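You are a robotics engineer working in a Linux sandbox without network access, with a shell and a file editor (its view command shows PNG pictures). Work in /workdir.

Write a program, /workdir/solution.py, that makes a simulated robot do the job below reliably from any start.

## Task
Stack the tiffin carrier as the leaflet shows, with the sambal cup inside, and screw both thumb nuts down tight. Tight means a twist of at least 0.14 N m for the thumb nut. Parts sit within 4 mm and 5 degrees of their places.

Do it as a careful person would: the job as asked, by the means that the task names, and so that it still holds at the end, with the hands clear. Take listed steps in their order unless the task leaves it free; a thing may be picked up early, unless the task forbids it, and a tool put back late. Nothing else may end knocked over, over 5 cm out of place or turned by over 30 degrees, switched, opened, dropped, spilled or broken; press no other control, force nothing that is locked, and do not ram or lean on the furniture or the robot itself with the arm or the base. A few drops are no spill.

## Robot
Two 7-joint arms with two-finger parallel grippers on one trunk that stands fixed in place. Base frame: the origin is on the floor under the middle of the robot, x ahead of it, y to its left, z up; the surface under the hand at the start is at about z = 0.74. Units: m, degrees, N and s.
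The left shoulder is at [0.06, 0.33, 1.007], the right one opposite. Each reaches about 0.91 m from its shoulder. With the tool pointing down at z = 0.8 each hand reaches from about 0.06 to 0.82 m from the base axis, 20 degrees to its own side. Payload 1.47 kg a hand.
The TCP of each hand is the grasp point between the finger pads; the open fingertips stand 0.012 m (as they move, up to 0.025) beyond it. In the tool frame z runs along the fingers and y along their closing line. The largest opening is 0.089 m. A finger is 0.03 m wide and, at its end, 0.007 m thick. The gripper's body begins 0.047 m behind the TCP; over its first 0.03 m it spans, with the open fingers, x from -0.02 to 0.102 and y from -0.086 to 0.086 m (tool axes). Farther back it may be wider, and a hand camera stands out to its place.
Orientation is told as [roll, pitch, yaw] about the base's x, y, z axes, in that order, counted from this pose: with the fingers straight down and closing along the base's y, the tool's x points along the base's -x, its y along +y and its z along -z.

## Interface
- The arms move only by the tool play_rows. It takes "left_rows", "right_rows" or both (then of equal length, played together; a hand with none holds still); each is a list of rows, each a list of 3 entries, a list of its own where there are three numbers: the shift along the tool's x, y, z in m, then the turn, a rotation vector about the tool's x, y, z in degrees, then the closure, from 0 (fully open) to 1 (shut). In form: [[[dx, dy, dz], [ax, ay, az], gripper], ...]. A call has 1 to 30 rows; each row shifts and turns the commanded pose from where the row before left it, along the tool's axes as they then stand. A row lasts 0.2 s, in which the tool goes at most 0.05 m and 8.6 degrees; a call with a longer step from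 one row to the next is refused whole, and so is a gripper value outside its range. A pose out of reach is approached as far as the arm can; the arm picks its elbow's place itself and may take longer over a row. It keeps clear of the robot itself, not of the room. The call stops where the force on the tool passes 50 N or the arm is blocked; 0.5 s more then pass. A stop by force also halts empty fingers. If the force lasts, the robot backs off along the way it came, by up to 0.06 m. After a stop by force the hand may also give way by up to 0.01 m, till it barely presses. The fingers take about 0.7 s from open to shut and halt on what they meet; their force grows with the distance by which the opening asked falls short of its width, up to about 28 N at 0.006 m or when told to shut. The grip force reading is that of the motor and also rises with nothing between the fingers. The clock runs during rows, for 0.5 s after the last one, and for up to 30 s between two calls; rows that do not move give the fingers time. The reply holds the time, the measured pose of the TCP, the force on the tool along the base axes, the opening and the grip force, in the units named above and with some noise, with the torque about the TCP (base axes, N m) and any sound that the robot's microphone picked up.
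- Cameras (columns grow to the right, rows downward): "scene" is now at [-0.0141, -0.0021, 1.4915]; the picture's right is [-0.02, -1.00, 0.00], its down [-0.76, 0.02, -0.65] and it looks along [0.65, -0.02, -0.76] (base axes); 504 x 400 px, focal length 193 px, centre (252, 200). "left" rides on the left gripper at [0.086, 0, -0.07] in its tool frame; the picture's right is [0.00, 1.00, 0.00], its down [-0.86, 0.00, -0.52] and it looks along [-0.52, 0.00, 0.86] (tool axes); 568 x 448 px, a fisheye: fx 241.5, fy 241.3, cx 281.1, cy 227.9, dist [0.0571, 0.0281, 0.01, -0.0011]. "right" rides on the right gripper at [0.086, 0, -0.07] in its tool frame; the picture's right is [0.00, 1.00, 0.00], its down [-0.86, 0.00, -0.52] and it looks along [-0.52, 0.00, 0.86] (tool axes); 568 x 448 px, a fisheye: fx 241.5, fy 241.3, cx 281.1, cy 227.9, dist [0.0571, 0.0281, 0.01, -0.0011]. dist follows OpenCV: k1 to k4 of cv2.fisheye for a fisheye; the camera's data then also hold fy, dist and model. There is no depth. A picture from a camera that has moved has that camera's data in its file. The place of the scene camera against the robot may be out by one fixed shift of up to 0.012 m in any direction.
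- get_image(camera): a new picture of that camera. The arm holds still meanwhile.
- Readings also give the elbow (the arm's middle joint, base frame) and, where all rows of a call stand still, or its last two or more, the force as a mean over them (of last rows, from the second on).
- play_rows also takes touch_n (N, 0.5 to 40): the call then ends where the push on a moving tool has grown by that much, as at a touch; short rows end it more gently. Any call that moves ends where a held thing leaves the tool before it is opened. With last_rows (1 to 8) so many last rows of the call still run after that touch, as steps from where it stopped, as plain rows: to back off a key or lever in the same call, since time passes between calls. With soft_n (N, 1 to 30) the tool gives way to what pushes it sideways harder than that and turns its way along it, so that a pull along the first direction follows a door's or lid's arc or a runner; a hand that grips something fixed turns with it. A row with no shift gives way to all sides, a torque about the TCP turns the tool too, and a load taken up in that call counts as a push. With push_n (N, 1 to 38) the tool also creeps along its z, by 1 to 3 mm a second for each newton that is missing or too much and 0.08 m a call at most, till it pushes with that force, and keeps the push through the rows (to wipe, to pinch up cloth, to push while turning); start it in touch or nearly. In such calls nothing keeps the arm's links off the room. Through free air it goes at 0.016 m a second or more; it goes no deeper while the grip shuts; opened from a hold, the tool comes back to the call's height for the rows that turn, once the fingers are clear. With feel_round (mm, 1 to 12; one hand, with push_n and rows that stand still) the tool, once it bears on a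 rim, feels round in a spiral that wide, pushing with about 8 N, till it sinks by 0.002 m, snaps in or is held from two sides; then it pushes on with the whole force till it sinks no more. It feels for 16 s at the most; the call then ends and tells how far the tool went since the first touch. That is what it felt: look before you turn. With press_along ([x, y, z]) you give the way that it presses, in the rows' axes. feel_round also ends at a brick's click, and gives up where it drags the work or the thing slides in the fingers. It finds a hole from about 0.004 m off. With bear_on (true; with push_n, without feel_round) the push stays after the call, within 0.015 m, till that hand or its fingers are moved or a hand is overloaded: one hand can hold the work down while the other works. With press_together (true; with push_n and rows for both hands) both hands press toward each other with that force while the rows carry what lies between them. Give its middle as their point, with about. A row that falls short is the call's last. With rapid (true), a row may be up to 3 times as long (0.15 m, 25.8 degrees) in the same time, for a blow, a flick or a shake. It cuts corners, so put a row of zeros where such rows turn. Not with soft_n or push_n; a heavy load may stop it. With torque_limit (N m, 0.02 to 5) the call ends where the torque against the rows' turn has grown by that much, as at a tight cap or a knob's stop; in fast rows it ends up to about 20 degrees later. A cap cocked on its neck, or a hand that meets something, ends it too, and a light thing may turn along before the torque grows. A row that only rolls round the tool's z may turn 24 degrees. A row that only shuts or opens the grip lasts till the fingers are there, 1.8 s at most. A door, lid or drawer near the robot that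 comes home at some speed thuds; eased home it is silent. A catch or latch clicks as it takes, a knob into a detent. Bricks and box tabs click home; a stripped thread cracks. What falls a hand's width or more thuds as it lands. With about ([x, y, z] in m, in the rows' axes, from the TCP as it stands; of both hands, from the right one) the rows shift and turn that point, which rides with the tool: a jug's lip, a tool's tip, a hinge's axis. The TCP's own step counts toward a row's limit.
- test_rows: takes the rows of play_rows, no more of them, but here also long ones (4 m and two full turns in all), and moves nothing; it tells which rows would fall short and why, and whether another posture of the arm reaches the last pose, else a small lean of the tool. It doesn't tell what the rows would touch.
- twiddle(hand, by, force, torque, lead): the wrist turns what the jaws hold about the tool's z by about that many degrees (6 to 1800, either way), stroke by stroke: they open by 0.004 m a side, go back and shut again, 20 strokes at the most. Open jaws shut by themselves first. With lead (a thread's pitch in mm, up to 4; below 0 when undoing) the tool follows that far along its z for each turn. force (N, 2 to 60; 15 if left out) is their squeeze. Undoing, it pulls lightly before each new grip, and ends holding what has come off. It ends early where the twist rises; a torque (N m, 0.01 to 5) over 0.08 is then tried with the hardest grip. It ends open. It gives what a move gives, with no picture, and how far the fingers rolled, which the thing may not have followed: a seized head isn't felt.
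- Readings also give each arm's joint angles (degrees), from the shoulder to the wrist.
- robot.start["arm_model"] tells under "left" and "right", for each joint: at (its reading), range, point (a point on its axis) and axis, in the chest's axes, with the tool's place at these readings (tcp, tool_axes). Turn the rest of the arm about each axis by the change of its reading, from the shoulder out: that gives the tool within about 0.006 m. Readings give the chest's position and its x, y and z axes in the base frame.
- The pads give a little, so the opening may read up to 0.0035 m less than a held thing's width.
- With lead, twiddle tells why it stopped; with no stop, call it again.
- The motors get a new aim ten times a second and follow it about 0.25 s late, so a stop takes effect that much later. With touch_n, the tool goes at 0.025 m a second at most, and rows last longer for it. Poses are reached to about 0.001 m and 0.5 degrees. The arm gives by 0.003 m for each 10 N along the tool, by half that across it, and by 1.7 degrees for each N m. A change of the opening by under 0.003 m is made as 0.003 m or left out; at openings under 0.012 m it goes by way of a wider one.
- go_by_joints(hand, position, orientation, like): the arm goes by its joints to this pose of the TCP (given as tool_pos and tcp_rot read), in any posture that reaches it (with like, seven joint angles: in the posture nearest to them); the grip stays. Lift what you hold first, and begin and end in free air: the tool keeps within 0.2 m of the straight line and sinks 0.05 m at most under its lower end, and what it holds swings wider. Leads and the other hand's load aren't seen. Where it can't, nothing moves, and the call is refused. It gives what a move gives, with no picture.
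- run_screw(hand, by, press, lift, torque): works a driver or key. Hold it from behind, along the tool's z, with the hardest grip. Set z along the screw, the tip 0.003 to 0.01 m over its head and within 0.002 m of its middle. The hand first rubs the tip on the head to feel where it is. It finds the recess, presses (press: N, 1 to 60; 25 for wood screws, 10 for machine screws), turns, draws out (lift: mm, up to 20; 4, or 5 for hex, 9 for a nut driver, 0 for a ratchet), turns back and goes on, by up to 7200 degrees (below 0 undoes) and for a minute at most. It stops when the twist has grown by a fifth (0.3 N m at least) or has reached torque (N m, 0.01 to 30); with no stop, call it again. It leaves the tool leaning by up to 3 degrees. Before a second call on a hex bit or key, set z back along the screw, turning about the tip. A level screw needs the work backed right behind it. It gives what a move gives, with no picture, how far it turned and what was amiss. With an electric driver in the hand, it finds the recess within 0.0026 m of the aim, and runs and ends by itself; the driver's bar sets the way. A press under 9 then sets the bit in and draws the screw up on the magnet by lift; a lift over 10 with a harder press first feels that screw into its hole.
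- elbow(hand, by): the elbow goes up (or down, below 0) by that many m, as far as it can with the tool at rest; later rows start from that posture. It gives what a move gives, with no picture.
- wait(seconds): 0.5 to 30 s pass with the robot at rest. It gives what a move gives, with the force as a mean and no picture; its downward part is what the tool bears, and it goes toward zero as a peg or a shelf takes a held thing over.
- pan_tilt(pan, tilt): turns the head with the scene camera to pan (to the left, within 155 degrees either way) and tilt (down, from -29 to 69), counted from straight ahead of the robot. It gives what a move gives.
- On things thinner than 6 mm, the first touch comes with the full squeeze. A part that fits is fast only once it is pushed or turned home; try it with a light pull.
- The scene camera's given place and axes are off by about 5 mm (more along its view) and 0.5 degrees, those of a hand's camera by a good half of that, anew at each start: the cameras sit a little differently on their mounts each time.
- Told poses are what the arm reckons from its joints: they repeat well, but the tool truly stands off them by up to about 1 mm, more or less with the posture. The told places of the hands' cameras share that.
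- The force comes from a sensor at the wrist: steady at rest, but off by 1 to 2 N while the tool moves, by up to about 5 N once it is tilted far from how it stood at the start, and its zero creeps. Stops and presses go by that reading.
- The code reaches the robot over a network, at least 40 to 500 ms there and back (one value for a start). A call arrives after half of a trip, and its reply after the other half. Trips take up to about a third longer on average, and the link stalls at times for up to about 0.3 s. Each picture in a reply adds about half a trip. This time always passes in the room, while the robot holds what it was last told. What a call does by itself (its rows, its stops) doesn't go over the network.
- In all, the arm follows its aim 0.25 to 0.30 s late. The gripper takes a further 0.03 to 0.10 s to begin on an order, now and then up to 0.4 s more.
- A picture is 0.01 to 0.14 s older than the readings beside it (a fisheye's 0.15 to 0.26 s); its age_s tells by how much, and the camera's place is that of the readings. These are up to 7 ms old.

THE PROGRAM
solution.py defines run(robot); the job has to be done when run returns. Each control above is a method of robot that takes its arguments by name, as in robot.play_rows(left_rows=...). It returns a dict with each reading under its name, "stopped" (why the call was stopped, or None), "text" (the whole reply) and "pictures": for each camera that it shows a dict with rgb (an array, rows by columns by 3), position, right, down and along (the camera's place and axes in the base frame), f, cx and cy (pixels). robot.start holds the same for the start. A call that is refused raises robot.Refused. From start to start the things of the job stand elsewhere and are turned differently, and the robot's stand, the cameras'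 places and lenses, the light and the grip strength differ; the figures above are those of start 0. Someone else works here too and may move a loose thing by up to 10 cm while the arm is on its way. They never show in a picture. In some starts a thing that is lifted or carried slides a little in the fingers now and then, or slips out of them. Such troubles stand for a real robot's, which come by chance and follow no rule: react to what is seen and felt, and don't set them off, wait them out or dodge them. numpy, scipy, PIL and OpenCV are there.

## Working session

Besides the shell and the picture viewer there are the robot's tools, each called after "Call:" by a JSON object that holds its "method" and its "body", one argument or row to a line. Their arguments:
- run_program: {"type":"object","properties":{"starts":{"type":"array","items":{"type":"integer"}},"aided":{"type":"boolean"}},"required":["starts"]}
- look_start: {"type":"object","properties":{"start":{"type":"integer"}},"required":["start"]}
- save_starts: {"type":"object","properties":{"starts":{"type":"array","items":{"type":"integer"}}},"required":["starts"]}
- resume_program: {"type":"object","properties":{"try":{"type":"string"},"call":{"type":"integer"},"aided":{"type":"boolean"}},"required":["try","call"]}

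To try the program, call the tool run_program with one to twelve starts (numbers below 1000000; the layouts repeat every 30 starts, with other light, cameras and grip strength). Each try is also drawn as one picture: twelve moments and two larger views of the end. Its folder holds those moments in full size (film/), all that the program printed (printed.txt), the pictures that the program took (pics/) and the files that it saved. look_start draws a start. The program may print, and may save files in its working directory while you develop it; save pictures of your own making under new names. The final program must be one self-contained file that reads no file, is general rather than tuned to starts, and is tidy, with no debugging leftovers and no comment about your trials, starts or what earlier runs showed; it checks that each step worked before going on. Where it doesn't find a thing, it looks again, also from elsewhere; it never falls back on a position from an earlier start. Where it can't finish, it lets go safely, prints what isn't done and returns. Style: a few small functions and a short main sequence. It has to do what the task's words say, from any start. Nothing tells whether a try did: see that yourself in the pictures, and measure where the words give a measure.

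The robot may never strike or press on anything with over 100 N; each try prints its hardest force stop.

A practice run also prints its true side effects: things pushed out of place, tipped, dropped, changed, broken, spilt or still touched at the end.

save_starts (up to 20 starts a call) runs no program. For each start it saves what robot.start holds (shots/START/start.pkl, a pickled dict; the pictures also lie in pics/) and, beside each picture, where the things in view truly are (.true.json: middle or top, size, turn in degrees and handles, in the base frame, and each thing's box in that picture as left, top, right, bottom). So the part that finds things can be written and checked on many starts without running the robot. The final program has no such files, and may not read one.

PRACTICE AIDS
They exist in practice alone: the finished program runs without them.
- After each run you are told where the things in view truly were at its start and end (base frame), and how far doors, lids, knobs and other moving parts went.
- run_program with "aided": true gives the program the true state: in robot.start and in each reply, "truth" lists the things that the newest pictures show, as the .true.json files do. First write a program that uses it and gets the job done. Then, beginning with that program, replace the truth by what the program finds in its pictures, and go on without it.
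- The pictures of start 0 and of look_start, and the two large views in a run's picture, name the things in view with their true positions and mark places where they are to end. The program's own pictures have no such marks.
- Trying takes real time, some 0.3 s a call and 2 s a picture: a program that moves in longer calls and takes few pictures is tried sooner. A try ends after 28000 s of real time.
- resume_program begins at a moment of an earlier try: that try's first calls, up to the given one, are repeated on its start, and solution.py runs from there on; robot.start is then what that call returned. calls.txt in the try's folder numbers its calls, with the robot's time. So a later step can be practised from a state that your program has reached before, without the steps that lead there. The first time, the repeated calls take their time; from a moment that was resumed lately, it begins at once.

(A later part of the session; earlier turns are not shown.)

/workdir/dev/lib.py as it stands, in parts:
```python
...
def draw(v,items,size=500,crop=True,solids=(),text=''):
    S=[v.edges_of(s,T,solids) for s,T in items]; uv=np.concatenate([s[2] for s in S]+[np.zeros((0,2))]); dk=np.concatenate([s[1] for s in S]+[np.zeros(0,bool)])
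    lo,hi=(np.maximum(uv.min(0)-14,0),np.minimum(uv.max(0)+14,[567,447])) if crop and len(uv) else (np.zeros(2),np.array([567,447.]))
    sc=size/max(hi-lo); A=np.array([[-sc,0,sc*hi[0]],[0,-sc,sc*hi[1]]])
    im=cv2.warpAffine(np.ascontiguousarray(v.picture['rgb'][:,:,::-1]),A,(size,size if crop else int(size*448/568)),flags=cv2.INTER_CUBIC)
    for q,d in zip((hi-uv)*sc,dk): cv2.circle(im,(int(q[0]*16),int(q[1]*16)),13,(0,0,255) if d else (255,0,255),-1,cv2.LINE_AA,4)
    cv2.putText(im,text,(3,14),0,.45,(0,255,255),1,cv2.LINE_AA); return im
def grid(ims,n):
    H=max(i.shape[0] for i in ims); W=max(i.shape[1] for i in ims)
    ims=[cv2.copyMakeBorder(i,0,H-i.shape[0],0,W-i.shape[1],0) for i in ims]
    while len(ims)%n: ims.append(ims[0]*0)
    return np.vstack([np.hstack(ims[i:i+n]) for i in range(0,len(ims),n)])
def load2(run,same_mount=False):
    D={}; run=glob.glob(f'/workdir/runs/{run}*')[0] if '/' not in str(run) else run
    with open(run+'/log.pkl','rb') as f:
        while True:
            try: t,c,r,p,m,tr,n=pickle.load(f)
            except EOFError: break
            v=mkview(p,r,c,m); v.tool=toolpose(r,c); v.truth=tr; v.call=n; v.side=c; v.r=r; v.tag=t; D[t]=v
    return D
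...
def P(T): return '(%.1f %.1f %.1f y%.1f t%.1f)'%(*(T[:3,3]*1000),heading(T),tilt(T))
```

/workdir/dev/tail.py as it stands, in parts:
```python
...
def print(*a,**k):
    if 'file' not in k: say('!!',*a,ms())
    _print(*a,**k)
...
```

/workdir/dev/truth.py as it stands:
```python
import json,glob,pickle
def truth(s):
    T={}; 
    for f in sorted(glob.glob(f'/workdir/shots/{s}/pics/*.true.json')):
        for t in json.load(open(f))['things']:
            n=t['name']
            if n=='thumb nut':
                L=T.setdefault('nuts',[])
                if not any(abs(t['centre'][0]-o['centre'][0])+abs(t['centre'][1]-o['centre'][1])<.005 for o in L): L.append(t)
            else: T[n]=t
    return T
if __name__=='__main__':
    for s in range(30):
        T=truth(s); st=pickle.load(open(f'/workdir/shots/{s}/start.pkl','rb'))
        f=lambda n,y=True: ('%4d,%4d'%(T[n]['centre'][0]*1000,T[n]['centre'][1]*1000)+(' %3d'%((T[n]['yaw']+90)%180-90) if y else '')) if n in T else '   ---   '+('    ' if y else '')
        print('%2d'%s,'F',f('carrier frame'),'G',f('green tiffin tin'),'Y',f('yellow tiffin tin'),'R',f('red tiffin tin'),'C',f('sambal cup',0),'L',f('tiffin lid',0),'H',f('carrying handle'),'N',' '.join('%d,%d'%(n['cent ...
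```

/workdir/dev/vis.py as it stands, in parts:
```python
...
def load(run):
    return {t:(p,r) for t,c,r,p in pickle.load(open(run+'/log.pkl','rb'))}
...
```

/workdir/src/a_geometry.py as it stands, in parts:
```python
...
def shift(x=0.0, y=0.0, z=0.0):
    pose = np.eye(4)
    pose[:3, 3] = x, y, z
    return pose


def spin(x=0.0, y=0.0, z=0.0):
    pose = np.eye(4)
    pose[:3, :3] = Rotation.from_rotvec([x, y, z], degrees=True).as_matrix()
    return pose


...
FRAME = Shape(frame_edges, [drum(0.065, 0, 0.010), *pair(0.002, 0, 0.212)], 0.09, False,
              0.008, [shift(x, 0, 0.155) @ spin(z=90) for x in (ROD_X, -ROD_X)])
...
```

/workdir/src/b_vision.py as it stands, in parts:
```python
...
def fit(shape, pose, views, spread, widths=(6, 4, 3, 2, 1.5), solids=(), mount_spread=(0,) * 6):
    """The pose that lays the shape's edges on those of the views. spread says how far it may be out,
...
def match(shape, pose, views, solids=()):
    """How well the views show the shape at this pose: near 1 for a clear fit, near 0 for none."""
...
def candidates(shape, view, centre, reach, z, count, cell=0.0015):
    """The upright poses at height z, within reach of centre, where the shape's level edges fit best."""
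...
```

```bash
cd /workdir; grep -v "^      |" runs/012_start6/trace.txt | tail -16 | cut -c1-330; echo; grep -v "^      |" runs/012_start21/trace.txt | tail -14 | cut -c1-330
```

```text
34 play_rows l n=13 {} t=66.7 p=[0.5851, -0.0745, 1.0243] r=[0.3, 0.0, 52.3] F=[0.1, 0.1, -0.2] T=[0.0, 0.02, -0.01] o=0.0888 g=0.0 J=[30.5, 49.9, 20.6, 35.2, -15.7, 96.8, -85.3] e=[0.271, 0.184, 1.1581] 
35 play_rows l n=1 {} t=67.8 p=[0.5872, -0.0773, 1.0097] r=[-0.1, 0.2, 52.2] F=[0.1, -0.2, 0.0] T=[0.01, 0.02, -0.01] o=0.0888 g=0.1 J=[29.2, 48.1, 21.1, 41.2, -15.3, 92.5, -84.8] e=[0.2701, 0.1911, 1.166] 
36 wait l n=0 {'seconds': 0.5} t=68.9 p=[0.5877, -0.0768, 1.0102] r=[-0.2, 0.2, 52.3] F=[0.3, -0.1, 0.0] T=[0.02, 0.04, 0.0] o=0.0888 g=0.0 J=[29.1, 48.0, 21.1, 41.2, -15.3, 92.5, -84.8] e=[0.2701, 0.1911, 1.166] 
37 get_image {'camera': 'left'}
38 play_rows l n=12 {} t=73.1 p=[0.5881, -0.0778, 1.0093] r=[-0.2, 0.0, 142.4] F=[0.1, 0.1, -0.2] T=[-0.01, 0.01, 0.0] o=0.0888 g=0.2 J=[34.6, 47.9, 8.0, 40.0, -6.1, 92.4, 2.1] e=[0.263, 0.1809, 1.165] 
39 wait l n=0 {'seconds': 0.5} t=74.2 p=[0.5882, -0.0777, 1.0095] r=[-0.2, 0.0, 142.4] F=[0.1, 0.0, -0.3] T=[0.0, 0.02, 0.0] o=0.0888 g=0.1 J=[34.6, 47.8, 8.0, 40.0, -6.1, 92.4, 2.1] e=[0.263, 0.1809, 1.165] 
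40 get_image {'camera': 'left'}
41 play_rows l n=12 {} t=77.7 p=[0.5878, -0.076, 1.0097] r=[-0.1, 0.0, -127.5] F=[0.1, 0.1, -0.3] T=[-0.01, 0.03, -0.01] o=0.0888 g=0.0 J=[39.5, 47.3, -4.8, 40.8, 3.5, 92.1, 88.9] e=[0.2559, 0.1742, 1.167] 
42 wait l n=0 {'seconds': 0.5} t=78.8 p=[0.5879, -0.076, 1.0094] r=[-0.1, 0.0, -127.6] F=[0.0, 0.3, 0.0] T=[-0.04, 0.01, -0.01] o=0.0888 g=0.0 J=[39.5, 47.3, -4.8, 40.8, 3.5, 92.1, 88.8] e=[0.2559, 0.1742, 1.167] 
43 get_image {'camera': 'left'}
44 play_rows l n=1 {} t=81.3 p=[0.5854, -0.0743, 1.025] r=[-0.1, 0.0, -127.6] F=[0.1, 0.1, 0.1] T=[0.0, 0.02, 0.0] o=0.0888 g=0.0 J=[39.2, 48.5, -4.7, 36.1, 3.5, 95.7, 88.9] e=[0.2589, 0.173, 1.1619] 
45 play_rows l n=14 {} t=85.3 p=[0.4053, 0.2716, 1.0417] r=[0.2, 0.0, 147.3] F=[0.1, 0.1, 0.0] T=[0.0, 0.02, -0.01] o=0.0888 g=0.0 J=[19.3, -25.3, -8.0, 128.7, -3.3, 76.5, -19.8] e=[-0.0122, 0.3629, 1.2939] stopped in row 13 (left hand): the arm was blocked; the commanded pose is now the measured one
46 play_rows l n=3 {} t=86.6 p=[0.3841, 0.311, 1.0452] r=[0.2, -0.1, 137.1] F=[0.2, 0.0, -0.1] T=[0.01, 0.04, 0.0] o=0.0888 g=0.1 J=[19.0, -31.0, -12.3, 131.9, -6.3, 78.7, -33.2] e=[-0.0379, 0.3752, 1.2851] stopped in row 3 (left hand): the arm was blocked; the commanded pose is now the measured one
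47 play_rows l n=2 {} t=88.7 p=[0.3797, 0.3161, 1.0432] r=[0.1, -0.9, 134.7] F=[0.3, 0.2, 0.0] T=[-0.02, 0.05, 0.0] o=0.0888 g=0.0 J=[15.1, -31.1, -9.5, 132.5, -5.5, 79.1, -37.2] e=[-0.0409, 0.3658, 1.2851] stopped in row 2 (left hand): the arm was blocked; the commanded pose is now the measured one
48 play_rows l n=2 {} t=89.8 p=[0.3695, 0.3394, 1.0468] r=[0.1, -0.4, 130.0] F=[0.2, -0.1, -0.1] T=[0.03, 0.03, 0.0] o=0.0888 g=0.1 J=[14.8, -34.0, -12.4, 133.6, -7.2, 80.2, -44.2] e=[-0.054, 0.372, 1.279] stopped in row 2 (left hand): the arm was blocked; the commanded pose is now the measured one
49 play_rows l n=1 {} t=92.3 p=[0.3654, 0.3466, 1.0451] r=[0.2, -1.0, 127.5] F=[0.2, 0.0, -0.3] T=[0.01, 0.05, -0.01] o=0.0888 g=0.0 J=[10.7, -34.2, -10.0, 134.1, -6.3, 80.4, -49.0] e=[-0.058, 0.362, 1.2779] stopped in row 1 (left hand): the arm was blocked (forearm on something outside); the commanded pose is now the measured o

238 play_rows l n=2 {} t=401.3 p=[0.6359, 0.0086, 1.0245] r=[0.2, 0.2, 92.9] F=[0.0, -0.1, 0.2] T=[0.02, 0.0, -0.02] o=0.0887 g=0.1 J=[40.9, 48.3, -30.9, 40.1, 23.0, 95.6, -65.6] e=[0.266, 0.187, 1.1681] 
239 play_rows l n=2 {} t=402.4 p=[0.6355, 0.01, 1.0252] r=[-0.2, -0.2, 105.9] F=[-0.3, -0.1, 0.4] T=[0.05, -0.06, -0.02] o=0.0887 g=0.1 J=[42.1, 47.8, -32.6, 41.6, 23.3, 94.9, -53.1] e=[0.262, 0.1858, 1.1711] 
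240 play_rows l n=1 {} t=403.3 p=[0.6362, 0.009, 1.011] r=[0.0, 0.2, 105.8] F=[0.0, 0.2, 1.0] T=[-0.04, -0.01, -0.01] o=0.0887 g=0.1 J=[43.3, 46.7, -32.5, 46.2, 23.2, 91.7, -53.7] e=[0.2569, 0.1841, 1.1761] 
241 wait l n=0 {'seconds': 0.5} t=404.4 p=[0.6365, 0.0091, 1.0102] r=[0.1, 0.2, 105.8] F=[0.1, 0.3, 0.3] T=[-0.04, -0.01, -0.02] o=0.0887 g=0.1 J=[43.2, 46.8, -32.5, 46.2, 23.3, 91.7, -53.8] e=[0.2571, 0.1839, 1.1751] 
242 get_image {'camera': 'left'}
243 play_rows l n=12 {} t=407.7 p=[0.6359, 0.0097, 1.0098] r=[0.0, 0.0, -164.2] F=[0.2, 0.0, 0.3] T=[0.0, 0.02, -0.02] o=0.0887 g=0.1 J=[47.9, 49.5, -45.1, 46.1, 32.7, 93.7, 33.0] e=[0.2531, 0.1721, 1.169] 
244 wait l n=0 {'seconds': 0.5} t=408.8 p=[0.6358, 0.0096, 1.0095] r=[0.0, 0.0, -164.2] F=[0.3, 0.1, 0.3] T=[-0.01, 0.04, -0.02] o=0.0887 g=0.0 J=[47.9, 49.5, -45.1, 46.1, 32.7, 93.7, 33.0] e=[0.2531, 0.1721, 1.169] 
245 get_image {'camera': 'left'}
246 play_rows l n=1 {} t=410.6 p=[0.6359, 0.0096, 1.0253] r=[0.0, 0.0, -164.2] F=[0.1, 0.3, 0.1] T=[-0.03, 0.0, -0.03] o=0.0887 g=0.1 J=[45.1, 50.7, -44.1, 39.9, 32.9, 97.4, 34.2] e=[0.263, 0.1781, 1.1631] 
247 play_rows l n=12 {} t=414.6 p=[0.4103, 0.2942, 1.0466] r=[-0.5, -0.1, 137.7] F=[0.2, -0.2, 0.6] T=[0.03, 0.03, -0.02] o=0.0887 g=0.1 J=[66.3, -39.0, -44.4, 126.4, -26.8, 84.3, -10.4] e=[0.0311, 0.4868, 1.258] stopped in row 12 (left hand): the arm was blocked; the commanded pose is now the measured one
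248 play_rows l n=3 {} t=416.4 p=[0.4028, 0.3029, 1.0472] r=[-0.6, -0.2, 135.6] F=[0.3, 0.3, -0.2] T=[-0.02, 0.02, -0.02] o=0.0887 g=0.1 J=[61.6, -39.0, -41.6, 127.7, -25.5, 84.2, -14.6] e=[0.0169, 0.4821, 1.2591] stopped in row 2 (left hand): the arm was blocked (forearm on something outside); the commanded pose is now the meas
249 play_rows l n=2 {} t=418.3 p=[0.3918, 0.3185, 1.0484] r=[-0.9, -0.6, 132.9] F=[0.1, -0.1, 0.2] T=[0.0, 0.01, -0.03] o=0.0887 g=0.1 J=[56.7, -40.5, -39.0, 129.3, -25.2, 85.0, -19.6] e=[-0.0003, 0.4809, 1.2561] stopped in row 2 (left hand): the arm was blocked (forearm on something outside); the commanded pose is now the measu
250 play_rows l n=2 {} t=420.2 p=[0.382, 0.3321, 1.0486] r=[-0.8, -0.2, 130.5] F=[-0.2, 0.1, 0.5] T=[-0.02, -0.04, -0.01] o=0.0887 g=0.0 J=[51.6, -41.8, -36.6, 131.0, -24.3, 85.0, -24.8] e=[-0.0168, 0.478, 1.2529] stopped in row 2 (left hand): the arm was blocked (forearm on something outside); the commanded pose is now the meas
251 play_rows l n=1 {} t=422.1 p=[0.3686, 0.3485, 1.0493] r=[-0.5, -0.3, 127.3] F=[0.1, 0.3, 0.2] T=[-0.04, 0.02, -0.02] o=0.0887 g=0.1 J=[47.3, -44.0, -35.0, 132.5, -24.1, 86.2, -30.4] e=[-0.035, 0.4771, 1.2479] stopped in row 1 (left hand): the arm was blocked (forearm on something outside); the commanded pose is now the measu
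```

```bash
cd /workdir; ls runs/012_start6 runs/012_start6/film; python3 -c "
import cv2,glob
import numpy as np
f=sorted(glob.glob('runs/012_start6/film/*')); print([cv2.imread(x).shape for x in f[-3:]])"
```

```text
runs/012_start6:
calls.txt
dev.txt
film
film.png
log.pkl
pics
printed.txt
solution.py
trace.txt

runs/012_start6/film:
00_0s.png
01_10s.png
02_21s.png
03_41s.png
04_47s.png
05_52s.png
06_58s.png
07_67s.png
08_73s.png
09_85s.png
10_92s.png
11_92s.png
[(400, 640, 3), (400, 640, 3), (400, 640, 3)]
```

View /workdir/runs/012_start6/film.png

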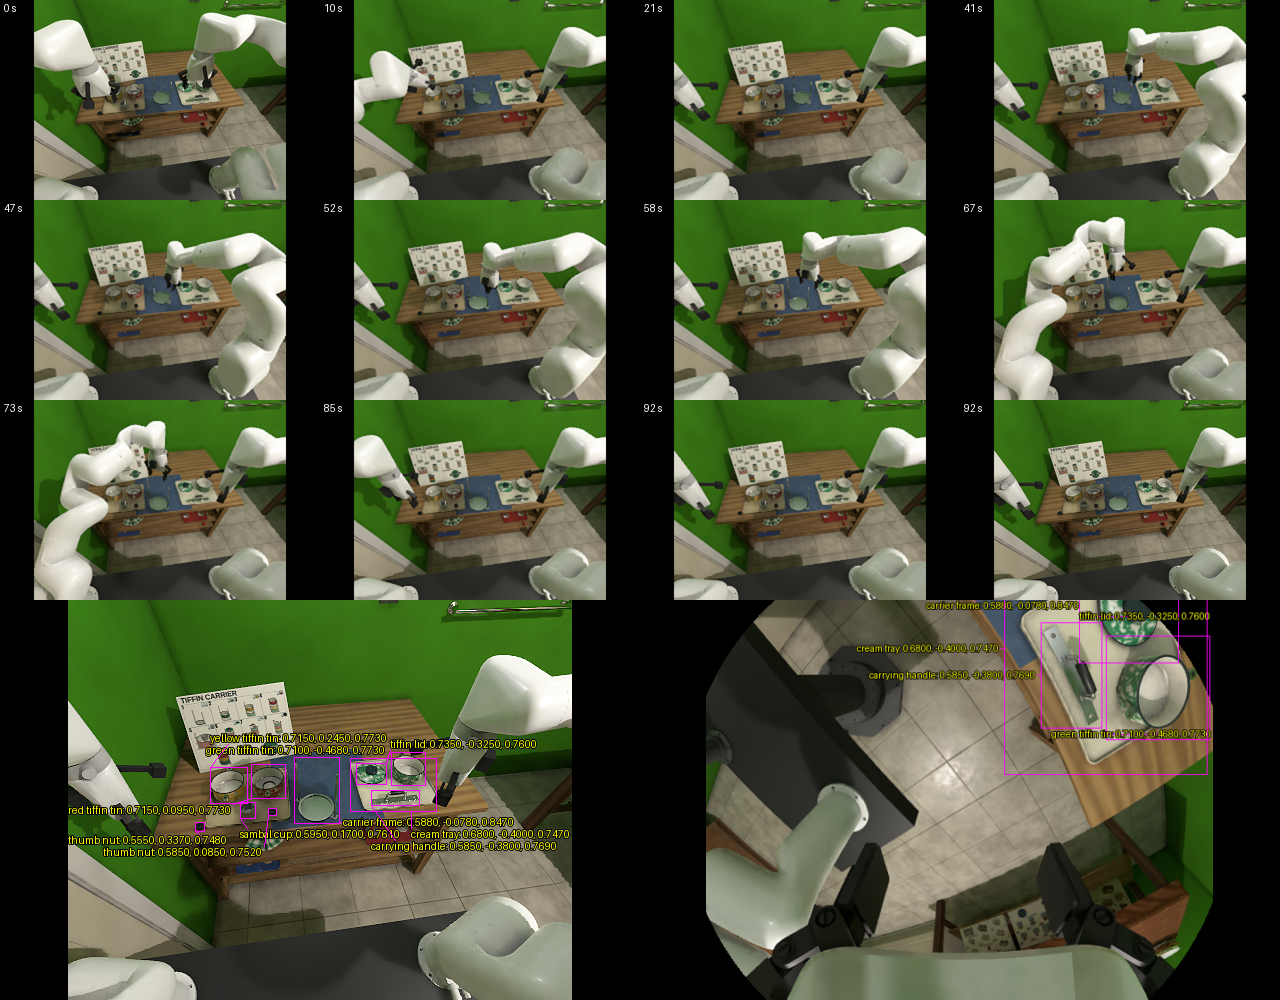

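```bash
cd /workdir; cat dev/kin.py; python3 - <<'EOF'
import pickle,re,numpy as np
st=pickle.load(open('shots/6/start.pkl','rb'))
for h in ('left','right'):
    print(h); 
    m=st['arm_model'][h]
    for k,v in m.items():
        if k=='joints':
            for j in v: print('  ',j)
        else: print('  ',k,v)
for run in ('012_start21','012_start1'):
  for h in 'lr':
    L=[]
    for l in open(f'runs/{run}/trace.txt'):
        m=re.match(r'(\d+) play_rows (\w) n=(\d+).*p=(\[.*?\]).*J=(\[.*?\]) e=(\[.*?\])',l)
        if m and m[2]==h and int(m[3])>6:
            J=eval(m[5]); e=eval(m[6]); p=eval(m[4]); L.append(f'{m[1]}:{J[2]:.0f}/{e[1]*100:.0f}')
    print(run,h,' '.join(L))
EOF
grep -h -o '"name": "hall door lever[^}]*' shots/*/pics/*.true.json | head -3; python3 - <<'EOF'
import sys; sys.path.insert(0,'/workdir/dev')
from truth import truth
for s in range(30):
    T=truth(s); 
    if 'hall door lever' in T: print(s,T['hall door lever']['centre'],T['beige tray']['centre'][:2],T['beige tray']['yaw'],end=' | ')
EOF
```

```text
import numpy as np, pickle
from scipy.spatial.transform import Rotation as Rot
def fk(m,q):
    R=np.eye(3); t=np.zeros(3); pts=[]; axs=[]
    for a,p,d in zip(m['axis'],m['point'],np.radians(np.array(q)-m['at'])):
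        a=np.array(a); a=a/np.linalg.norm(a); p=np.array(p)
        pts.append(R@p+t); axs.append(R@a)
        Q=Rot.from_rotvec(a*d).as_matrix()
        t=R@(p-Q@p)+t; R=R@Q
    return R@m['tcp']+t, R@np.array(m['tool_axes']).T, np.array(pts), np.array(axs)
if __name__=='__main__':
    np.set_printoptions(precision=4,suppress=True)
    s=pickle.load(open('shots/0/start.pkl','rb'))
    for h in ['left','right']:
        m=s['arm_model'][h]
        p,R,pts,axs=fk(m,np.zeros(7)); print(h,p,R,pts,axs,sep='\n')
    L=pickle.load(open('runs/003_start0/log.pkl','rb'))
    for tag,c,r,p in L:
        if c=='scene': continue
        P,R,pts,_=fk(s['arm_model'][c],r[c+'_joint angles'])
        from base import rot
        Rt=rot(*r[c+'_tcp_rot']); C=np.array([p['right'],p['down'],p['along']]).T
        print(tag,P+r['chest position']-r[c+'_tool_pos'],r[c+'_elbow'],'cam',Rt.T@(p['position']-r[c+'_tool_pos']),Rot.from_matrix(Rt.T@C).as_rotvec(degrees=True), p['position'])
left
   at [24.84, -28.66, 2.33, 122.41, 1.11, 86.27, -153.22]
   range [[-175.0, 175.0], [-116.0, 118.0], [-175.0, 175.0], [-3.0, 181.0], [-175.0, 175.0], [-95.0, 178.0], [-175.0, 175.0]]
   point [[0.06, 0.33, 0.0], [0.06, 0.33, 0.0], [-0.0675, 0.389, 0.2571], [-0.0267, 0.3678, 0.2823], [0.2822, 0.21, 0.3371], [0.2822, 0.21, 0.3371], [0.35, 0.1757, 0.24]]
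   axis [[0.0, 0.0, -1.0], [0.4201, 0.9075, 0.0], [0.4352, -0.2015, -0.8775], [0.4521, 0.8918, 0.0195], [-0.8906, 0.45, 0.0657], [0.451, 0.8925, 0.0001], [0.0005, -0.0004, 1.0]]
   slides [False, False, False, False, False, False, False]
   tcp [0.3499, 0.1758, 0.0902]
   tool_axes [[-1.0, 0.0005, 0.0005], [0.0005, 1.0, 0.0004], [-0.0005, 0.0004, -1.0]]
right
   at [77.55, -36.98, -43.27, 119.46, -24.38, 89.35, -139.11]
   range [[-175.0, 175.0], [-116.0, 118.0], [-175.0, 175.0], [-3.0, 181.0], [-175.0, 175.0], [-95.0, 178.0], [-175.0, 175.0]]
   point [[0.06, -0.33, 0.0], [0.06, -0.33, 0.0], [0.022, -0.5021, 0.2341], [0.0637, -0.48, 0.2571], [0.3441, -0.2794, 0.3237], [0.3441, -0.2794, 0.3237], [0.4016, -0.2296, 0.2267]]
   axis [[0.0, 0.0, 1.0], [-0.9765, 0.2155, 0.0], [-0.1296, -0.5874, 0.7989], [-0.5931, 0.6916, 0.4123], [0.7557, 0.6548, -0.0115], [-0.6549, 0.7557, -0.0006], [0.0003, -0.0005, -1.0]]
   slides [False, False, False, False, False, False, False]
   tcp [0.4016, -0.2297, 0.0769]
   tool_axes [[-1.0, -0.0004, -0.0003], [-0.0004, 1.0, -0.0005], [0.0003, -0.0005, -1.0]]
012_start21 l 2:-0/35 6:-19/39 12:-5/20 22:-5/21 34:25/22 38:12/22 41:-2/21 45:-1/32 49:-16/38 55:3/34 59:-15/38 65:-2/21 69:-14/20 72:-30/19 76:-35/48 134:-33/19 138:-46/17 142:-44/33 152:-40/31 158:-63/16 165:-58/12 167:-63/15 174:-34/18 178:-43/28 187:-41/24 193:-64/16 199:-61/13 208:-35/18 212:-57/23 222:-47/20 228:-31/19 234:-34/17 243:-45/17 247:-44/49
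012_start21 r 1:-19/-39 7:-1/-35 11:-19/-40 50:-4/-32 54:-18/-39 60:0/-36 64:-19/-40 77:-6/-20 81:-16/-19 84:-31/-18 92:-10/-19 96:-25/-31 106:-26/-28 112:-14/-19 119:-13/-17 122:-14/-19 129:-21/-19 133:-34/-47
012_start1 l 3:6/34 7:-13/37 13:12/21 24:10/20 36:-10/19 40:5/21 43:20/22 47:-3/33 103:20/22 107:5/21 111:-6/33 120:-5/33 126:6/25 132:6/23 134:6/25 141:25/23 145:9/31 155:7/30 161:11/25 167:10/24 176:29/23 180:17/32 190:16/32 196:24/23 203:23/24 212:39/25 216:12/27 296:38/24 300:24/23 314:23/30 320:22/23 335:36/24 339:4/22 344:7/23
012_start1 r 1:-18/-39 8:-0/-35 12:-18/-39 48:-8/-25 52:-20/-23 55:-34/-22 63:-14/-24 67:-34/-30 76:-28/-28 82:-14/-24 88:-13/-20 91:-13/-24 98:-24/-23 102:-33/-47 217:-36/-21 221:-48/-19 225:-49/-25 234:-41/-21 240:-42/-21 255:-32/-22 259:-49/-38 269:-46/-27 275:-36/-22 282:-35/-21 291:-45/-20 295:-41/-53
"name": "hall door lever", "centre": [0.189, 0.622, 1.021], "handles": [[0.158, 0.544, 1.022]], "moves": "turns", "axis": [0.0, -1.0, 0.0], "pivot": [0.228, 0.602, 1.02], "now": -0.0, "shut_open": [0.0, 40.0]
"name": "hall door lever", "centre": [0.189, 0.622, 1.021], "handles": [[0.158, 0.544, 1.022]], "moves": "turns", "axis": [0.0, -1.0, 0.0], "pivot": [0.228, 0.602, 1.02], "now": -0.0, "shut_open": [0.0, 40.0]
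"name": "hall door lever", "centre": [0.189, 0.622, 1.021], "handles": [[0.158, 0.544, 1.022]], "moves": "turns", "axis": [0.0, -1.0, 0.0], "pivot": [0.228, 0.602, 1.02], "now": -0.0, "shut_open": [0.0, 40.0], "box": [0, 280, 4, 292]Traceback (most recent call last):
  File "<stdin>", line 5, in <module>
KeyError: 'beige tray'
```

```bash
cd /workdir; tail -22 runs/012_start1/trace.txt | cut -c1-420; grep -n "cal\|!!\|frame" runs/012_start21/dev.txt | cut -c1-200| head -30;  grep  "cal\|!!\|frame" runs/012_start6/dev.txt | cut -c1-200| head -12
```

```text
336 wait l n=0 {'seconds': 0.5} t=475.8 p=[0.5683, -0.0486, 1.0105] r=[-0.1, 0.1, 98.5] F=[-0.4, 0.4, -0.2] T=[-0.08, -0.04, 0.01] o=0.0887 g=0.1 J=[15.8, 38.5, 36.0, 61.7, -21.5, 85.8, -34.5] e=[0.2589, 0.2422, 1.2101] 
337 get_image {'camera': 'left'}
338 play_rows l n=1 {} t=477.7 p=[0.5681, -0.0483, 1.0238] r=[0.0, 0.1, 98.5] F=[-0.4, -0.1, -0.4] T=[0.0, -0.06, 0.0] o=0.0887 g=0.0 J=[16.7, 38.8, 35.8, 58.8, -21.5, 88.2, -34.8] e=[0.2589, 0.238, 1.2091] 
      | left joints allow a turn about the tool's z of: [150.0, -220.0]
339 play_rows l n=24 {} t=483.1 p=[0.621, 0.0091, 1.0255] r=[0.2, -0.1, -72.2] F=[-0.4, -0.2, 0.0] T=[0.01, -0.05, 0.01] o=0.0887 g=0.2 J=[27.6, 38.9, 4.2, 52.4, -2.7, 88.5, 138.7] e=[0.257, 0.2219, 1.202] 
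      | left joints allow a turn about the tool's z of: [330.0, -40.0]
340 play_rows l n=1 {} t=484.0 p=[0.619, 0.0104, 1.0141] r=[-0.2, 0.0, -71.8] F=[-0.6, -0.2, 0.1] T=[0.01, -0.07, 0.0] o=0.0887 g=0.1 J=[27.4, 38.0, 4.2, 55.7, -2.5, 86.5, 139.0] e=[0.255, 0.225, 1.2051] 
      | left joints allow a turn about the tool's z of: [330.0, -40.0]
341 play_rows l n=1 {} t=485.3 p=[0.6193, 0.0103, 1.0133] r=[-0.3, 0.1, -71.9] F=[-0.7, -0.1, -0.2] T=[0.0, -0.1, 0.0] o=0.0417 g=0.0 J=[27.4, 38.3, 4.2, 55.4, -2.5, 86.6, 139.0] e=[0.256, 0.2241, 1.2049] 
      | left joints allow a turn about the tool's z of: [330.0, -40.0]
342 wait l n=0 {'seconds': 0.5} t=486.4 p=[0.6193, 0.0103, 1.0133] r=[-0.3, 0.1, -71.9] F=[-0.3, 0.3, -0.3] T=[-0.07, -0.04, 0.01] o=0.0417 g=0.0 J=[27.4, 38.3, 4.2, 55.4, -2.5, 86.6, 139.0] e=[0.256, 0.2241, 1.2049] 
343 play_rows l n=1 {} t=487.2 p=[0.6207, 0.0104, 1.013] r=[0.3, -0.1, -72.0] F=[-0.5, -0.3, -0.3] T=[0.03, -0.06, 0.0] o=0.0417 g=0.0 J=[27.4, 37.8, 4.2, 56.4, -2.7, 85.6, 138.9] e=[0.254, 0.2249, 1.2062] 
      | left joints allow a turn about the tool's z of: [330.0, -40.0]
344 play_rows l n=8 {'touch_n': 4} t=489.5 p=[0.6199, 0.01, 0.9742] r=[0.3, -0.1, -72.0] F=[-0.3, 0.0, 0.0] T=[-0.01, -0.03, 0.01] o=0.0417 g=0.1 J=[25.7, 36.6, 6.6, 64.8, -4.2, 78.5, 139.8] e=[0.2528, 0.2311, 1.2109] 
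      | left joints allow a turn about the tool's z of: [330.0, -40.0]
345 wait l n=0 {'seconds': 0.5} t=490.6 p=[0.6198, 0.01, 0.9743] r=[0.4, -0.2, -72.0] F=[-0.4, 0.2, -0.1] T=[-0.04, -0.06, 0.01] o=0.0417 g=0.1 J=[25.7, 36.6, 6.6, 64.8, -4.2, 78.5, 139.8] e=[0.2519, 0.231, 1.2111] 
346 play_rows l n=1 {} t=491.4 p=[0.62, 0.0103, 0.973] r=[-0.5, 0.2, -72.0] F=[-0.5, -0.2, 0.2] T=[0.02, -0.06, 0.0] o=0.0417 g=0.0 J=[25.6, 37.7, 6.7, 63.0, -3.9, 80.0, 139.6] e=[0.2561, 0.2289, 1.207] 
      | left joints allow a turn about the tool's z of: [330.0, -40.0]
347 twiddle l n=0 {'hand': 'left', 'by': 720, 'lead': 1.0, 'torque': 0.25, 'force': 15} t=532.6 p=[0.6207, 0.0096, 0.9708] r=[0.9, -0.5, 107.7] F=[-0.6, -0.1, -0.1] T=[-0.02, -0.08, 0.0] o=0.042 g=0.1 J=[17.7, 39.8, 20.4, 61.8, -12.6, 81.4, -36.6] e=[0.2688, 0.2441, 1.201] 
      | fingers rolled: 720.0 | strokes: 5
348 wait l n=0 {'seconds': 0.5} t=533.7 p=[0.6207, 0.0096, 0.9707] r=[0.9, -0.5, 107.7] F=[-0.5, 0.0, 0.4] T=[-0.02, -0.06, 0.0] o=0.042 g=0.1 J=[17.7, 39.8, 20.4, 61.8, -12.6, 81.4, -36.6] e=[0.2688, 0.2441, 1.201] 
349 play_rows REFUSED row 1 steps farther than a row can; nothing moved
4:#10  found frame (762.2 -13.3 743.2 y130.9 t0.0) err(5.2 0.7 3.2 y-0.1)
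13:#14  see frame 2take (759.2 -9.9 741.0 y130.1 t0.0) err(2.2 4.1 1.0 y-0.9) [0.69]
14:#17  see frame 3take (759.6 -10.2 740.7 y129.9 t0.0) err(2.6 3.8 0.7 y-1.1) [0.72]
15:#23  took frame left lean16 0.0081
16:#43 !! calibrate: the frame is not where it was seen [0.35]
20:#63  found frame (639.9 11.1 742.4 y62.7 t0.0) err(4.9 2.1 2.4 y-0.3)
29:#74  see frame 11cal (635.8 4.0 740.8 y63.0 t0.0) err(0.8 -5.0 0.8 y0.0) [0.49]
30:#74  see frame 12cal (639.8 9.3 738.3 y63.3 t0.0) err(4.8 0.3 -1.7 y0.3) [0.71]
31:#74  see frame 13cal (635.9 13.8 739.4 y63.0 t0.0) err(0.9 4.8 -0.6 y0.0) [0.78]
32:#74 cal left [ 1.44  1.61  1.75 -0.36  0.14  0.1 ] (635.8 8.9 740.0 y62.9 t0.0) err(0.8 -0.1 0.0 y-0.1) [0.65]
33:#86  see frame 14cal (632.8 10.6 741.1 y63.4 t0.0) err(-2.2 1.6 1.1 y0.4) [0.7]
34:#86  see frame 15cal (636.2 11.5 741.1 y63.0 t0.0) err(1.2 2.5 1.1 y-0.0) [0.7]
35:#86  see frame 16cal (637.6 8.3 741.1 y63.3 t0.0) err(2.6 -0.7 1.1 y0.3) [0.68]
36:#86 cal right [ 0.8  -2.15  2.83 -0.57  0.09  0.07] (635.2 9.4 740.1 y63.0 t0.0) err(0.2 0.4 0.1 y-0.0) [0.72]
71:#247 !! stack: stopped in row 12 (left hand): the arm was blocked; the commanded pose is now the measured one []
72:#248 !! stack: stopped in row 2 (left hand): the arm was blocked (forearm on something outside); the commanded pose is now the measured one []
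73:#249 !! stack: stopped in row 2 (left hand): the arm was blocked (forearm on something outside); the commanded pose is now the measured one []
74:#250 !! stack: stopped in row 2 (left hand): the arm was blocked (forearm on something outside); the commanded pose is now the measured one []
75:#250 !! Not done: stopped in row 2 (left hand): the arm was blocked (forearm on something outside); the commanded pose is now the measured one []
76:#251 Traceback (most recent call last):
#10  found frame (648.7 -112.4 738.8 y41.0 t0.0) err(3.7 0.6 -1.2 y0.0)
#13  see frame 2take (641.6 -115.0 738.3 y41.8 t0.0) err(-3.4 -2.0 -1.7 y0.8) [0.54]
#16  see frame 3take (641.4 -114.3 737.6 y41.3 t0.0) err(-3.6 -1.3 -2.4 y0.3) [0.56]
#22  took frame right lean0 0.0079
#43  see frame 4cal (587.6 -79.4 735.9 y51.0 t0.0) err(-0.4 -1.4 -4.1 y-0.0) [0.7]
#43  see frame 5cal (589.4 -78.4 735.4 y51.3 t0.0) err(1.4 -0.4 -4.6 y0.3) [0.67]
#43  see frame 6cal (589.3 -76.4 735.9 y51.1 t0.0) err(1.3 1.6 -4.1 y0.1) [0.74]
#43 cal left [ 0.21  1.89 -3.37 -0.31 -0.    0.02] (588.3 -78.0 740.0 y51.1 t0.0) err(0.3 0.0 0.0 y0.1) [0.73]
#45 !! calibrate: stopped in row 13 (left hand): the arm was blocked; the commanded pose is now the measured one []
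#46 !! calibrate: stopped in row 3 (left hand): the arm was blocked; the commanded pose is now the measured one []
#47 !! calibrate: stopped in row 2 (left hand): the arm was blocked; the commanded pose is now the measured one []
#48 !! calibrate: stopped in row 2 (left hand): the arm was blocked; the commanded pose is now the measured one []
```

```bash
cd /workdir; for r in 008 009 010; do grep -B2 -A2 twiddle runs/${r}_start0/trace.txt | cut -c1-400; echo; done 2>/dev/null | head -60; ls runs/008_start0
```

```text
1 twiddle l n=0 {'hand': 'left', 'by': 720, 'lead': 1.0, 'torque': 0.25, 'force': 15} t=816.1 p=[0.6253, -0.039, 0.969] r=[1.1, -0.7, 115.9] F=[-0.4, -0.7, 0.3] T=[0.12, -0.04, 0.0] o=0.0415 g=0.0 J=[29.3, 50.2, 8.8, 42.5, -6.2, 88.7, -28.8] e=[0.2812, 0.1959, 1.155] 
      | fingers rolled: 720.0 | strokes: 6
2 wait l n=0 {'seconds': 0.5} t=817.6 p=[0.6252, -0.039, 0.9689] r=[1.1, -0.7, 115.9] F=[-0.2, -0.7, 0.2] T=[0.12, -0.01, 0.0] o=0.0415 g=0.1 J=[29.3, 50.2, 8.8, 42.5, -6.2, 88.7, -28.8] e=[0.2812, 0.1959, 1.155] 
3 get_image {'camera': 'right'}
4 twiddle l n=0 {'hand': 'left', 'by': 720, 'lead': 1.0, 'torque': 0.25, 'force': 15} t=868.6 p=[0.6268, -0.0379, 0.9665] r=[1.0, -0.2, 115.3] F=[-0.2, -0.8, 0.4] T=[0.12, 0.0, 0.0] o=0.0415 g=0.1 J=[29.0, 49.3, 8.7, 44.6, -5.8, 87.1, -29.6] e=[0.28, 0.199, 1.159] 
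      | fingers rolled: 720.0 | strokes: 6
5 wait l n=0 {'seconds': 0.5} t=870.1 p=[0.6268, -0.0379, 0.9665] r=[1.0, -0.2, 115.3] F=[-0.2, -0.7, 0.4] T=[0.11, 0.0, 0.0] o=0.0415 g=0.1 J=[29.0, 49.3, 8.7, 44.6, -5.8, 87.1, -29.6] e=[0.28, 0.199, 1.159] 
6 get_image {'camera': 'right'}
7 twiddle l n=0 {'hand': 'left', 'by': 720, 'lead': 1.0, 'torque': 0.25, 'force': 15} t=921.8 p=[0.6306, -0.0383, 0.9639] r=[1.5, -0.5, 115.0] F=[0.0, -0.8, 0.0] T=[0.12, 0.02, -0.01] o=0.0412 g=0.0 J=[29.4, 52.5, 8.4, 39.4, -5.7, 89.7, -30.3] e=[0.2858, 0.194, 1.144] 
      | fingers rolled: 720.0 | strokes: 6
8 wait l n=0 {'seconds': 0.5} t=923.3 p=[0.6305, -0.0383, 0.9639] r=[1.5, -0.5, 115.0] F=[-0.1, -0.7, 0.2] T=[0.12, 0.0, -0.01] o=0.0412 g=0.1 J=[29.4, 52.5, 8.4, 39.4, -5.7, 89.7, -30.3] e=[0.2858, 0.194, 1.144] 
9 get_image {'camera': 'right'}
10 twiddle l n=0 {'hand': 'left', 'by': 720, 'lead': 1.0, 'torque': 0.25, 'force': 15} t=936.4 p=[0.6304, -0.0386, 0.9639] r=[1.1, 0.0, 104.5] F=[-0.2, -0.7, 0.0] T=[0.11, 0.0, 0.0] o=0.0412 g=0.1 J=[28.6, 51.1, 9.9, 41.9, -6.9, 88.1, -40.3] e=[0.2841, 0.197, 1.1509] the twist at the wrist rose to the torque asked for
      | fingers rolled: 2.0 | strokes: 2 | stopped: the twist at the wrist rose to the torque asked for
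11 wait l n=0 {'seconds': 0.5} t=937.9 p=[0.6304, -0.0387, 0.964] r=[1.1, 0.0, 104.5] F=[0.0, -0.7, 0.0] T=[0.1, 0.02, 0.0] o=0.0412 g=0.1 J=[28.6, 51.1, 9.9, 41.9, -6.9, 88.1, -40.3] e=[0.2841, 0.197, 1.1509] 
12 get_image {'camera': 'right'}
13 twiddle l n=0 {'hand': 'left', 'by': 720, 'lead': 1.0, 'torque': 0.25, 'force': 15} t=950.6 p=[0.6303, -0.0384, 0.9638] r=[0.7, 0.0, 101.2] F=[0.1, -0.8, 0.1] T=[0.12, 0.03, 0.01] o=0.0412 g=0.2 J=[28.4, 50.4, 10.4, 43.3, -7.5, 87.3, -43.3] e=[0.2829, 0.199, 1.1539] the twist at the wrist rose to the torque asked for
      | fingers rolled: 1.0 | strokes: 2 | stopped: the twist at the wrist rose to the torque asked for
14 wait l n=0 {'seconds': 0.5} t=952.1 p=[0.6303, -0.0384, 0.9638] r=[0.7, 0.0, 101.2] F=[0.2, -0.8, 0.1] T=[0.12, 0.05, 0.0] o=0.0412 g=0.0 J=[28.4, 50.4, 10.4, 43.3, -7.5, 87.3, -43.3] e=[0.2829, 0.199, 1.1539] 
15 get_image {'camera': 'right'}
16 twiddle l n=0 {'hand': 'left', 'by': 720, 'lead': 1.0, 'torque': 0.25, 'force': 15} t=965.1 p=[0.6304, -0.0393, 0.9639] r=[0.4, 0.0, 100.3] F=[-0.3, -0.7, 0.1] T=[0.1, -0.02, 0.0] o=0.0412 g=0.0 J=[28.4, 50.2, 10.5, 43.7, -7.7, 86.9, -44.1] e=[0.2831, 0.1989, 1.1548] the twist at the wrist rose to the torque asked for
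      | fingers rolled: 0.0 | strokes: 2 | stopped: the twist at the wrist rose to the torque asked for
17 wait l n=0 {'seconds': 0.5} t=966.6 p=[0.6304, -0.0393, 0.9639] r=[0.4, 0.0, 100.3] F=[-0.1, -0.8, 0.2] T=[0.11, 0.0, 0.0] o=0.0412 g=0.1 J=[28.4, 50.2, 10.5, 43.7, -7.7, 86.9, -44.1] e=[0.2831, 0.1989, 1.1548] 

calls.txt
film
film.png
log.pkl
pics
printed.txt
solution.py
trace.txt
```

```bash
cd /workdir; tail -8 runs/008_start0/calls.txt | cut -c1-300; cat runs/008_start0/printed.txt | tail -20 | cut -c1-260; tail -5 runs/008_start0/trace.txt | cut -c1-330; ls runs/012_start1/film; tail -4 runs/012_start1/calls.txt | cut -c1-200
```

```text
351 606.5 s play_rows
352 608.0 s wait
353 608.5 s get_image
354 614.6 s play_rows
355 616.1 s play_rows
356 617.5 s wait
357 619.0 s wait
358 619.5 s get_image
(470.1 118.8 744.0 y-0.0 t0.0) [ 0.0001  0.0009 -0.0032 -0.1401 -0.1075 -0.0504] 0.5568933630534715
#58 at (470.2 118.5 772.4 y179.8 t0.3) F [-0.2 -0.4  0.6] T [ 0.07 -0.01 -0.01] o 0.0499 
#61 shut (470.2 118.5 772.5 y179.8 t0.3) F [-0.2 -0.6  0.7] T [ 0.09 -0.01 -0.01] o 0.0281 
#64 lift (470.0 119.0 802.5 y179.8 t0.3) F [-0.1 -0.5  0.1] T [ 0.08  0.   -0.02] o 0.0281 
held (0.2 1.2 28.6 y179.8 t0.3) 0.31164889259193285
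#71 hover (622.5 -41.8 989.2 y115.6 t0.2) F [-0.1 -0.4 -0.1] T [ 0.06  0.   -0.01] o 0.0281 
#76 watch (652.1 -211.4 999.6 y90.1 t35.2) F [-0.8  0.2 -0.4] T [ 0.04 -0.12 -0.07] o 0.0887 
73 play_rows r n=2 {} t=616.1 p=[0.6521, -0.2112, 1.0] r=[0.1, -35.2, 90.1] F=[-1.0, 0.2, -0.1] T=[0.02, -0.13, -0.09] o=0.0887 g=0.0 J=[3.9, 24.7, -6.5, 84.6, 39.3, 76.3, 76.3] e=[0.23, -0.324, 1.2511] 
      | right joints allow a turn about the tool's z of: [100.0, -260.0]
74 wait r n=0 {'seconds': 0.5} t=617.5 p=[0.6521, -0.2114, 0.9996] r=[0.1, -35.2, 90.0] F=[-0.9, 0.2, -0.3] T=[0.03, -0.12, -0.08] o=0.0887 g=0.1 J=[3.9, 24.7, -6.6, 84.6, 39.2, 76.2, 76.3] e=[0.23, -0.324, 1.2511] 
75 wait r n=0 {'seconds': 0.5} t=619.0 p=[0.6521, -0.2114, 0.9996] r=[0.1, -35.2, 90.0] F=[-0.8, 0.2, -0.4] T=[0.04, -0.12, -0.07] o=0.0887 g=0.0 J=[3.9, 24.7, -6.6, 84.6, 39.2, 76.2, 76.3] e=[0.23, -0.324, 1.2511] 
76 get_image {'camera': 'right'}
00_0s.png
01_41s.png
02_64s.png
03_87s.png
04_112s.png
05_144s.png
06_179s.png
07_224s.png
08_278s.png
09_345s.png
10_427s.png
11_534s.png
345 490.6 s wait
346 491.4 s play_rows
347 532.6 s twiddle
348 533.7 s wait
```

```bash
cd /workdir/dev; python3 - <<'EOF'
from lib import *
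D=load2('012_start21'); ims=[]
for k in ('4cal','11cal','5cal'):
    v=D[k]; t=[t for t in v.truth if t['name'].startswith('carrier')][0]; p=shift(*t['centre'][:2],.74)@spin(z=t['yaw'])
    C=candidates(FRAME,v,p[:2,3],.04,.742,3); print(k,P(p),[P(c) for c in C])
    q=fit(FRAME,C[0],[v],[.004,.004,.002,0,0,3]); print(P(q),match(FRAME,q,[v]))
    ims.append(draw(v,[(FRAME,q)],480))
cv2.imwrite('../view/a.png',grid(ims,3))
EOF
sed -n 24,36p ../runs/012_start21/trace.txt | cut -c1-10 >/dev/null; grep -v "^      |" ../runs/012_start21/trace.txt | sed -n 20,34p | cut -c1-175
```

```text
4cal (635.0 9.0 740.0 y63.0 t0.0) ['(638.0 1.5 742.0 y63.0 t0.0)']
(636.6 2.7 741.1 y64.4 t0.0) 0.3990367062960241
11cal (635.0 9.0 740.0 y63.0 t0.0) ['(636.5 1.5 742.0 y63.0 t0.0)']
(636.2 -0.0 743.2 y64.9 t0.0) 0.27344960076251107
5cal (635.0 9.0 740.0 y63.0 t0.0) ['(641.0 9.0 742.0 y63.0 t0.0)']
(639.9 9.2 738.5 y63.3 t0.0) 0.7078002616154728
20 wait l n=0 {'seconds': 0.5} t=49.8 p=[0.7048, 0.0448, 0.9604] r=[0.0, 15.8, -140.1] F=[-0.7, -0.6, 0.2] T=[0.09, -0.09, 0.01] o=0.0316 g=0.0 J=[30.8, 47.8, -4.6, 50.9, -11.
21 play_rows l n=1 {} t=50.7 p=[0.7036, 0.0448, 0.9591] r=[-0.1, 15.8, -140.1] F=[-0.9, -0.4, 0.3] T=[0.05, -0.14, -0.01] o=0.0316 g=0.1 J=[30.9, 47.4, -4.6, 51.7, -11.6, 75.3
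22 play_rows l n=8 {'touch_n': 4} t=53.0 p=[0.7041, 0.0448, 0.9194] r=[0.2, 16.2, -140.1] F=[-0.9, -0.5, 0.2] T=[0.07, -0.13, -0.01] o=0.0316 g=0.0 J=[31.1, 47.0, -4.9, 58.9, 
23 play_rows l n=1 {} t=54.2 p=[0.7041, 0.0447, 0.9197] r=[0.3, 16.2, -140.1] F=[-0.3, -1.3, 0.5] T=[0.07, -0.12, -0.02] o=0.0081 g=24.6 J=[31.1, 47.0, -4.9, 59.0, -12.2, 68.1
24 play_rows l n=1 {} t=56.3 p=[0.7048, 0.0456, 0.9314] r=[-0.1, 15.9, -140.1] F=[-0.8, -0.5, -4.6] T=[0.34, 0.14, -0.01] o=0.0081 g=24.9 J=[30.9, 47.4, -4.8, 56.2, -11.8, 70.
25 play_rows l n=3 {} t=57.8 p=[0.6923, 0.0635, 0.931] r=[-0.1, 15.9, -157.3] F=[-0.7, -0.4, -4.2] T=[0.38, 0.06, 0.01] o=0.0081 g=24.7 J=[27.2, 37.3, -1.2, 73.9, -13.1, 59.0,
26 play_rows l n=3 {} t=59.2 p=[0.6852, 0.0745, 0.9325] r=[-0.1, 16.2, -174.5] F=[-0.8, -0.4, -4.2] T=[0.42, -0.04, 0.02] o=0.0081 g=24.7 J=[22.1, 31.8, 3.1, 83.5, -12.6, 51.3
27 play_rows l n=3 {} t=61.4 p=[0.6755, 0.0801, 0.9302] r=[0.2, 16.0, 168.2] F=[-0.5, -0.2, -3.7] T=[0.4, -0.09, 0.02] o=0.0081 g=25.3 J=[15.9, 28.6, 8.5, 89.6, -9.5, 46.6, 16
28 play_rows l n=3 {} t=62.6 p=[0.669, 0.078, 0.9309] r=[0.1, 16.3, 151.0] F=[-0.2, 0.0, -4.0] T=[0.35, -0.17, 0.0] o=0.0081 g=24.8 J=[10.3, 27.8, 14.1, 91.7, -6.3, 45.2, -3.2
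29 play_rows l n=5 {'touch_n': 4} t=64.3 p=[0.6696, 0.0797, 0.9199] r=[0.5, 16.1, 151.0] F=[0.7, 0.7, -1.2] T=[0.19, -0.11, 0.06] o=0.0081 g=25.3 J=[10.1, 28.6, 14.1, 92.3, -6
30 play_rows l n=1 {} t=65.8 p=[0.6687, 0.0783, 0.92] r=[0.0, 15.8, 150.9] F=[-0.3, -0.1, 1.1] T=[0.04, 0.0, 0.01] o=0.0296 g=0.2 J=[10.5, 28.6, 13.9, 92.1, -6.6, 44.4, -3.2] 
31 play_rows l n=3 {} t=67.1 p=[0.6686, 0.0778, 0.9794] r=[0.0, 15.8, 150.9] F=[0.3, -0.5, 1.2] T=[0.1, 0.09, 0.02] o=0.0296 g=0.0 J=[10.5, 25.7, 14.4, 86.4, -5.6, 53.0, -3.7]
32 play_rows l n=1 {} t=68.6 p=[0.6686, 0.0777, 0.9794] r=[0.0, 15.8, 150.9] F=[-0.2, -0.1, 1.0] T=[0.04, 0.01, 0.01] o=0.0887 g=0.0 J=[10.5, 25.8, 14.4, 86.3, -5.6, 53.0, -3.
33 play_rows l n=2 {} t=69.7 p=[0.6685, 0.0778, 1.0255] r=[0.0, 15.8, 150.9] F=[-0.2, -0.1, 0.7] T=[0.02, 0.0, 0.0] o=0.0887 g=0.1 J=[10.7, 24.7, 14.6, 80.3, -5.1, 60.0, -4.0]
34 play_rows l n=14 {} t=73.3 p=[0.6365, 0.0065, 1.0247] r=[0.0, 0.1, 60.7] F=[0.1, 0.2, 0.0] T=[-0.02, 0.02, 0.0] o=0.0887 g=0.1 J=[19.8, 48.2, 25.2, 39.1, -18.6, 95.2, -83.9
```

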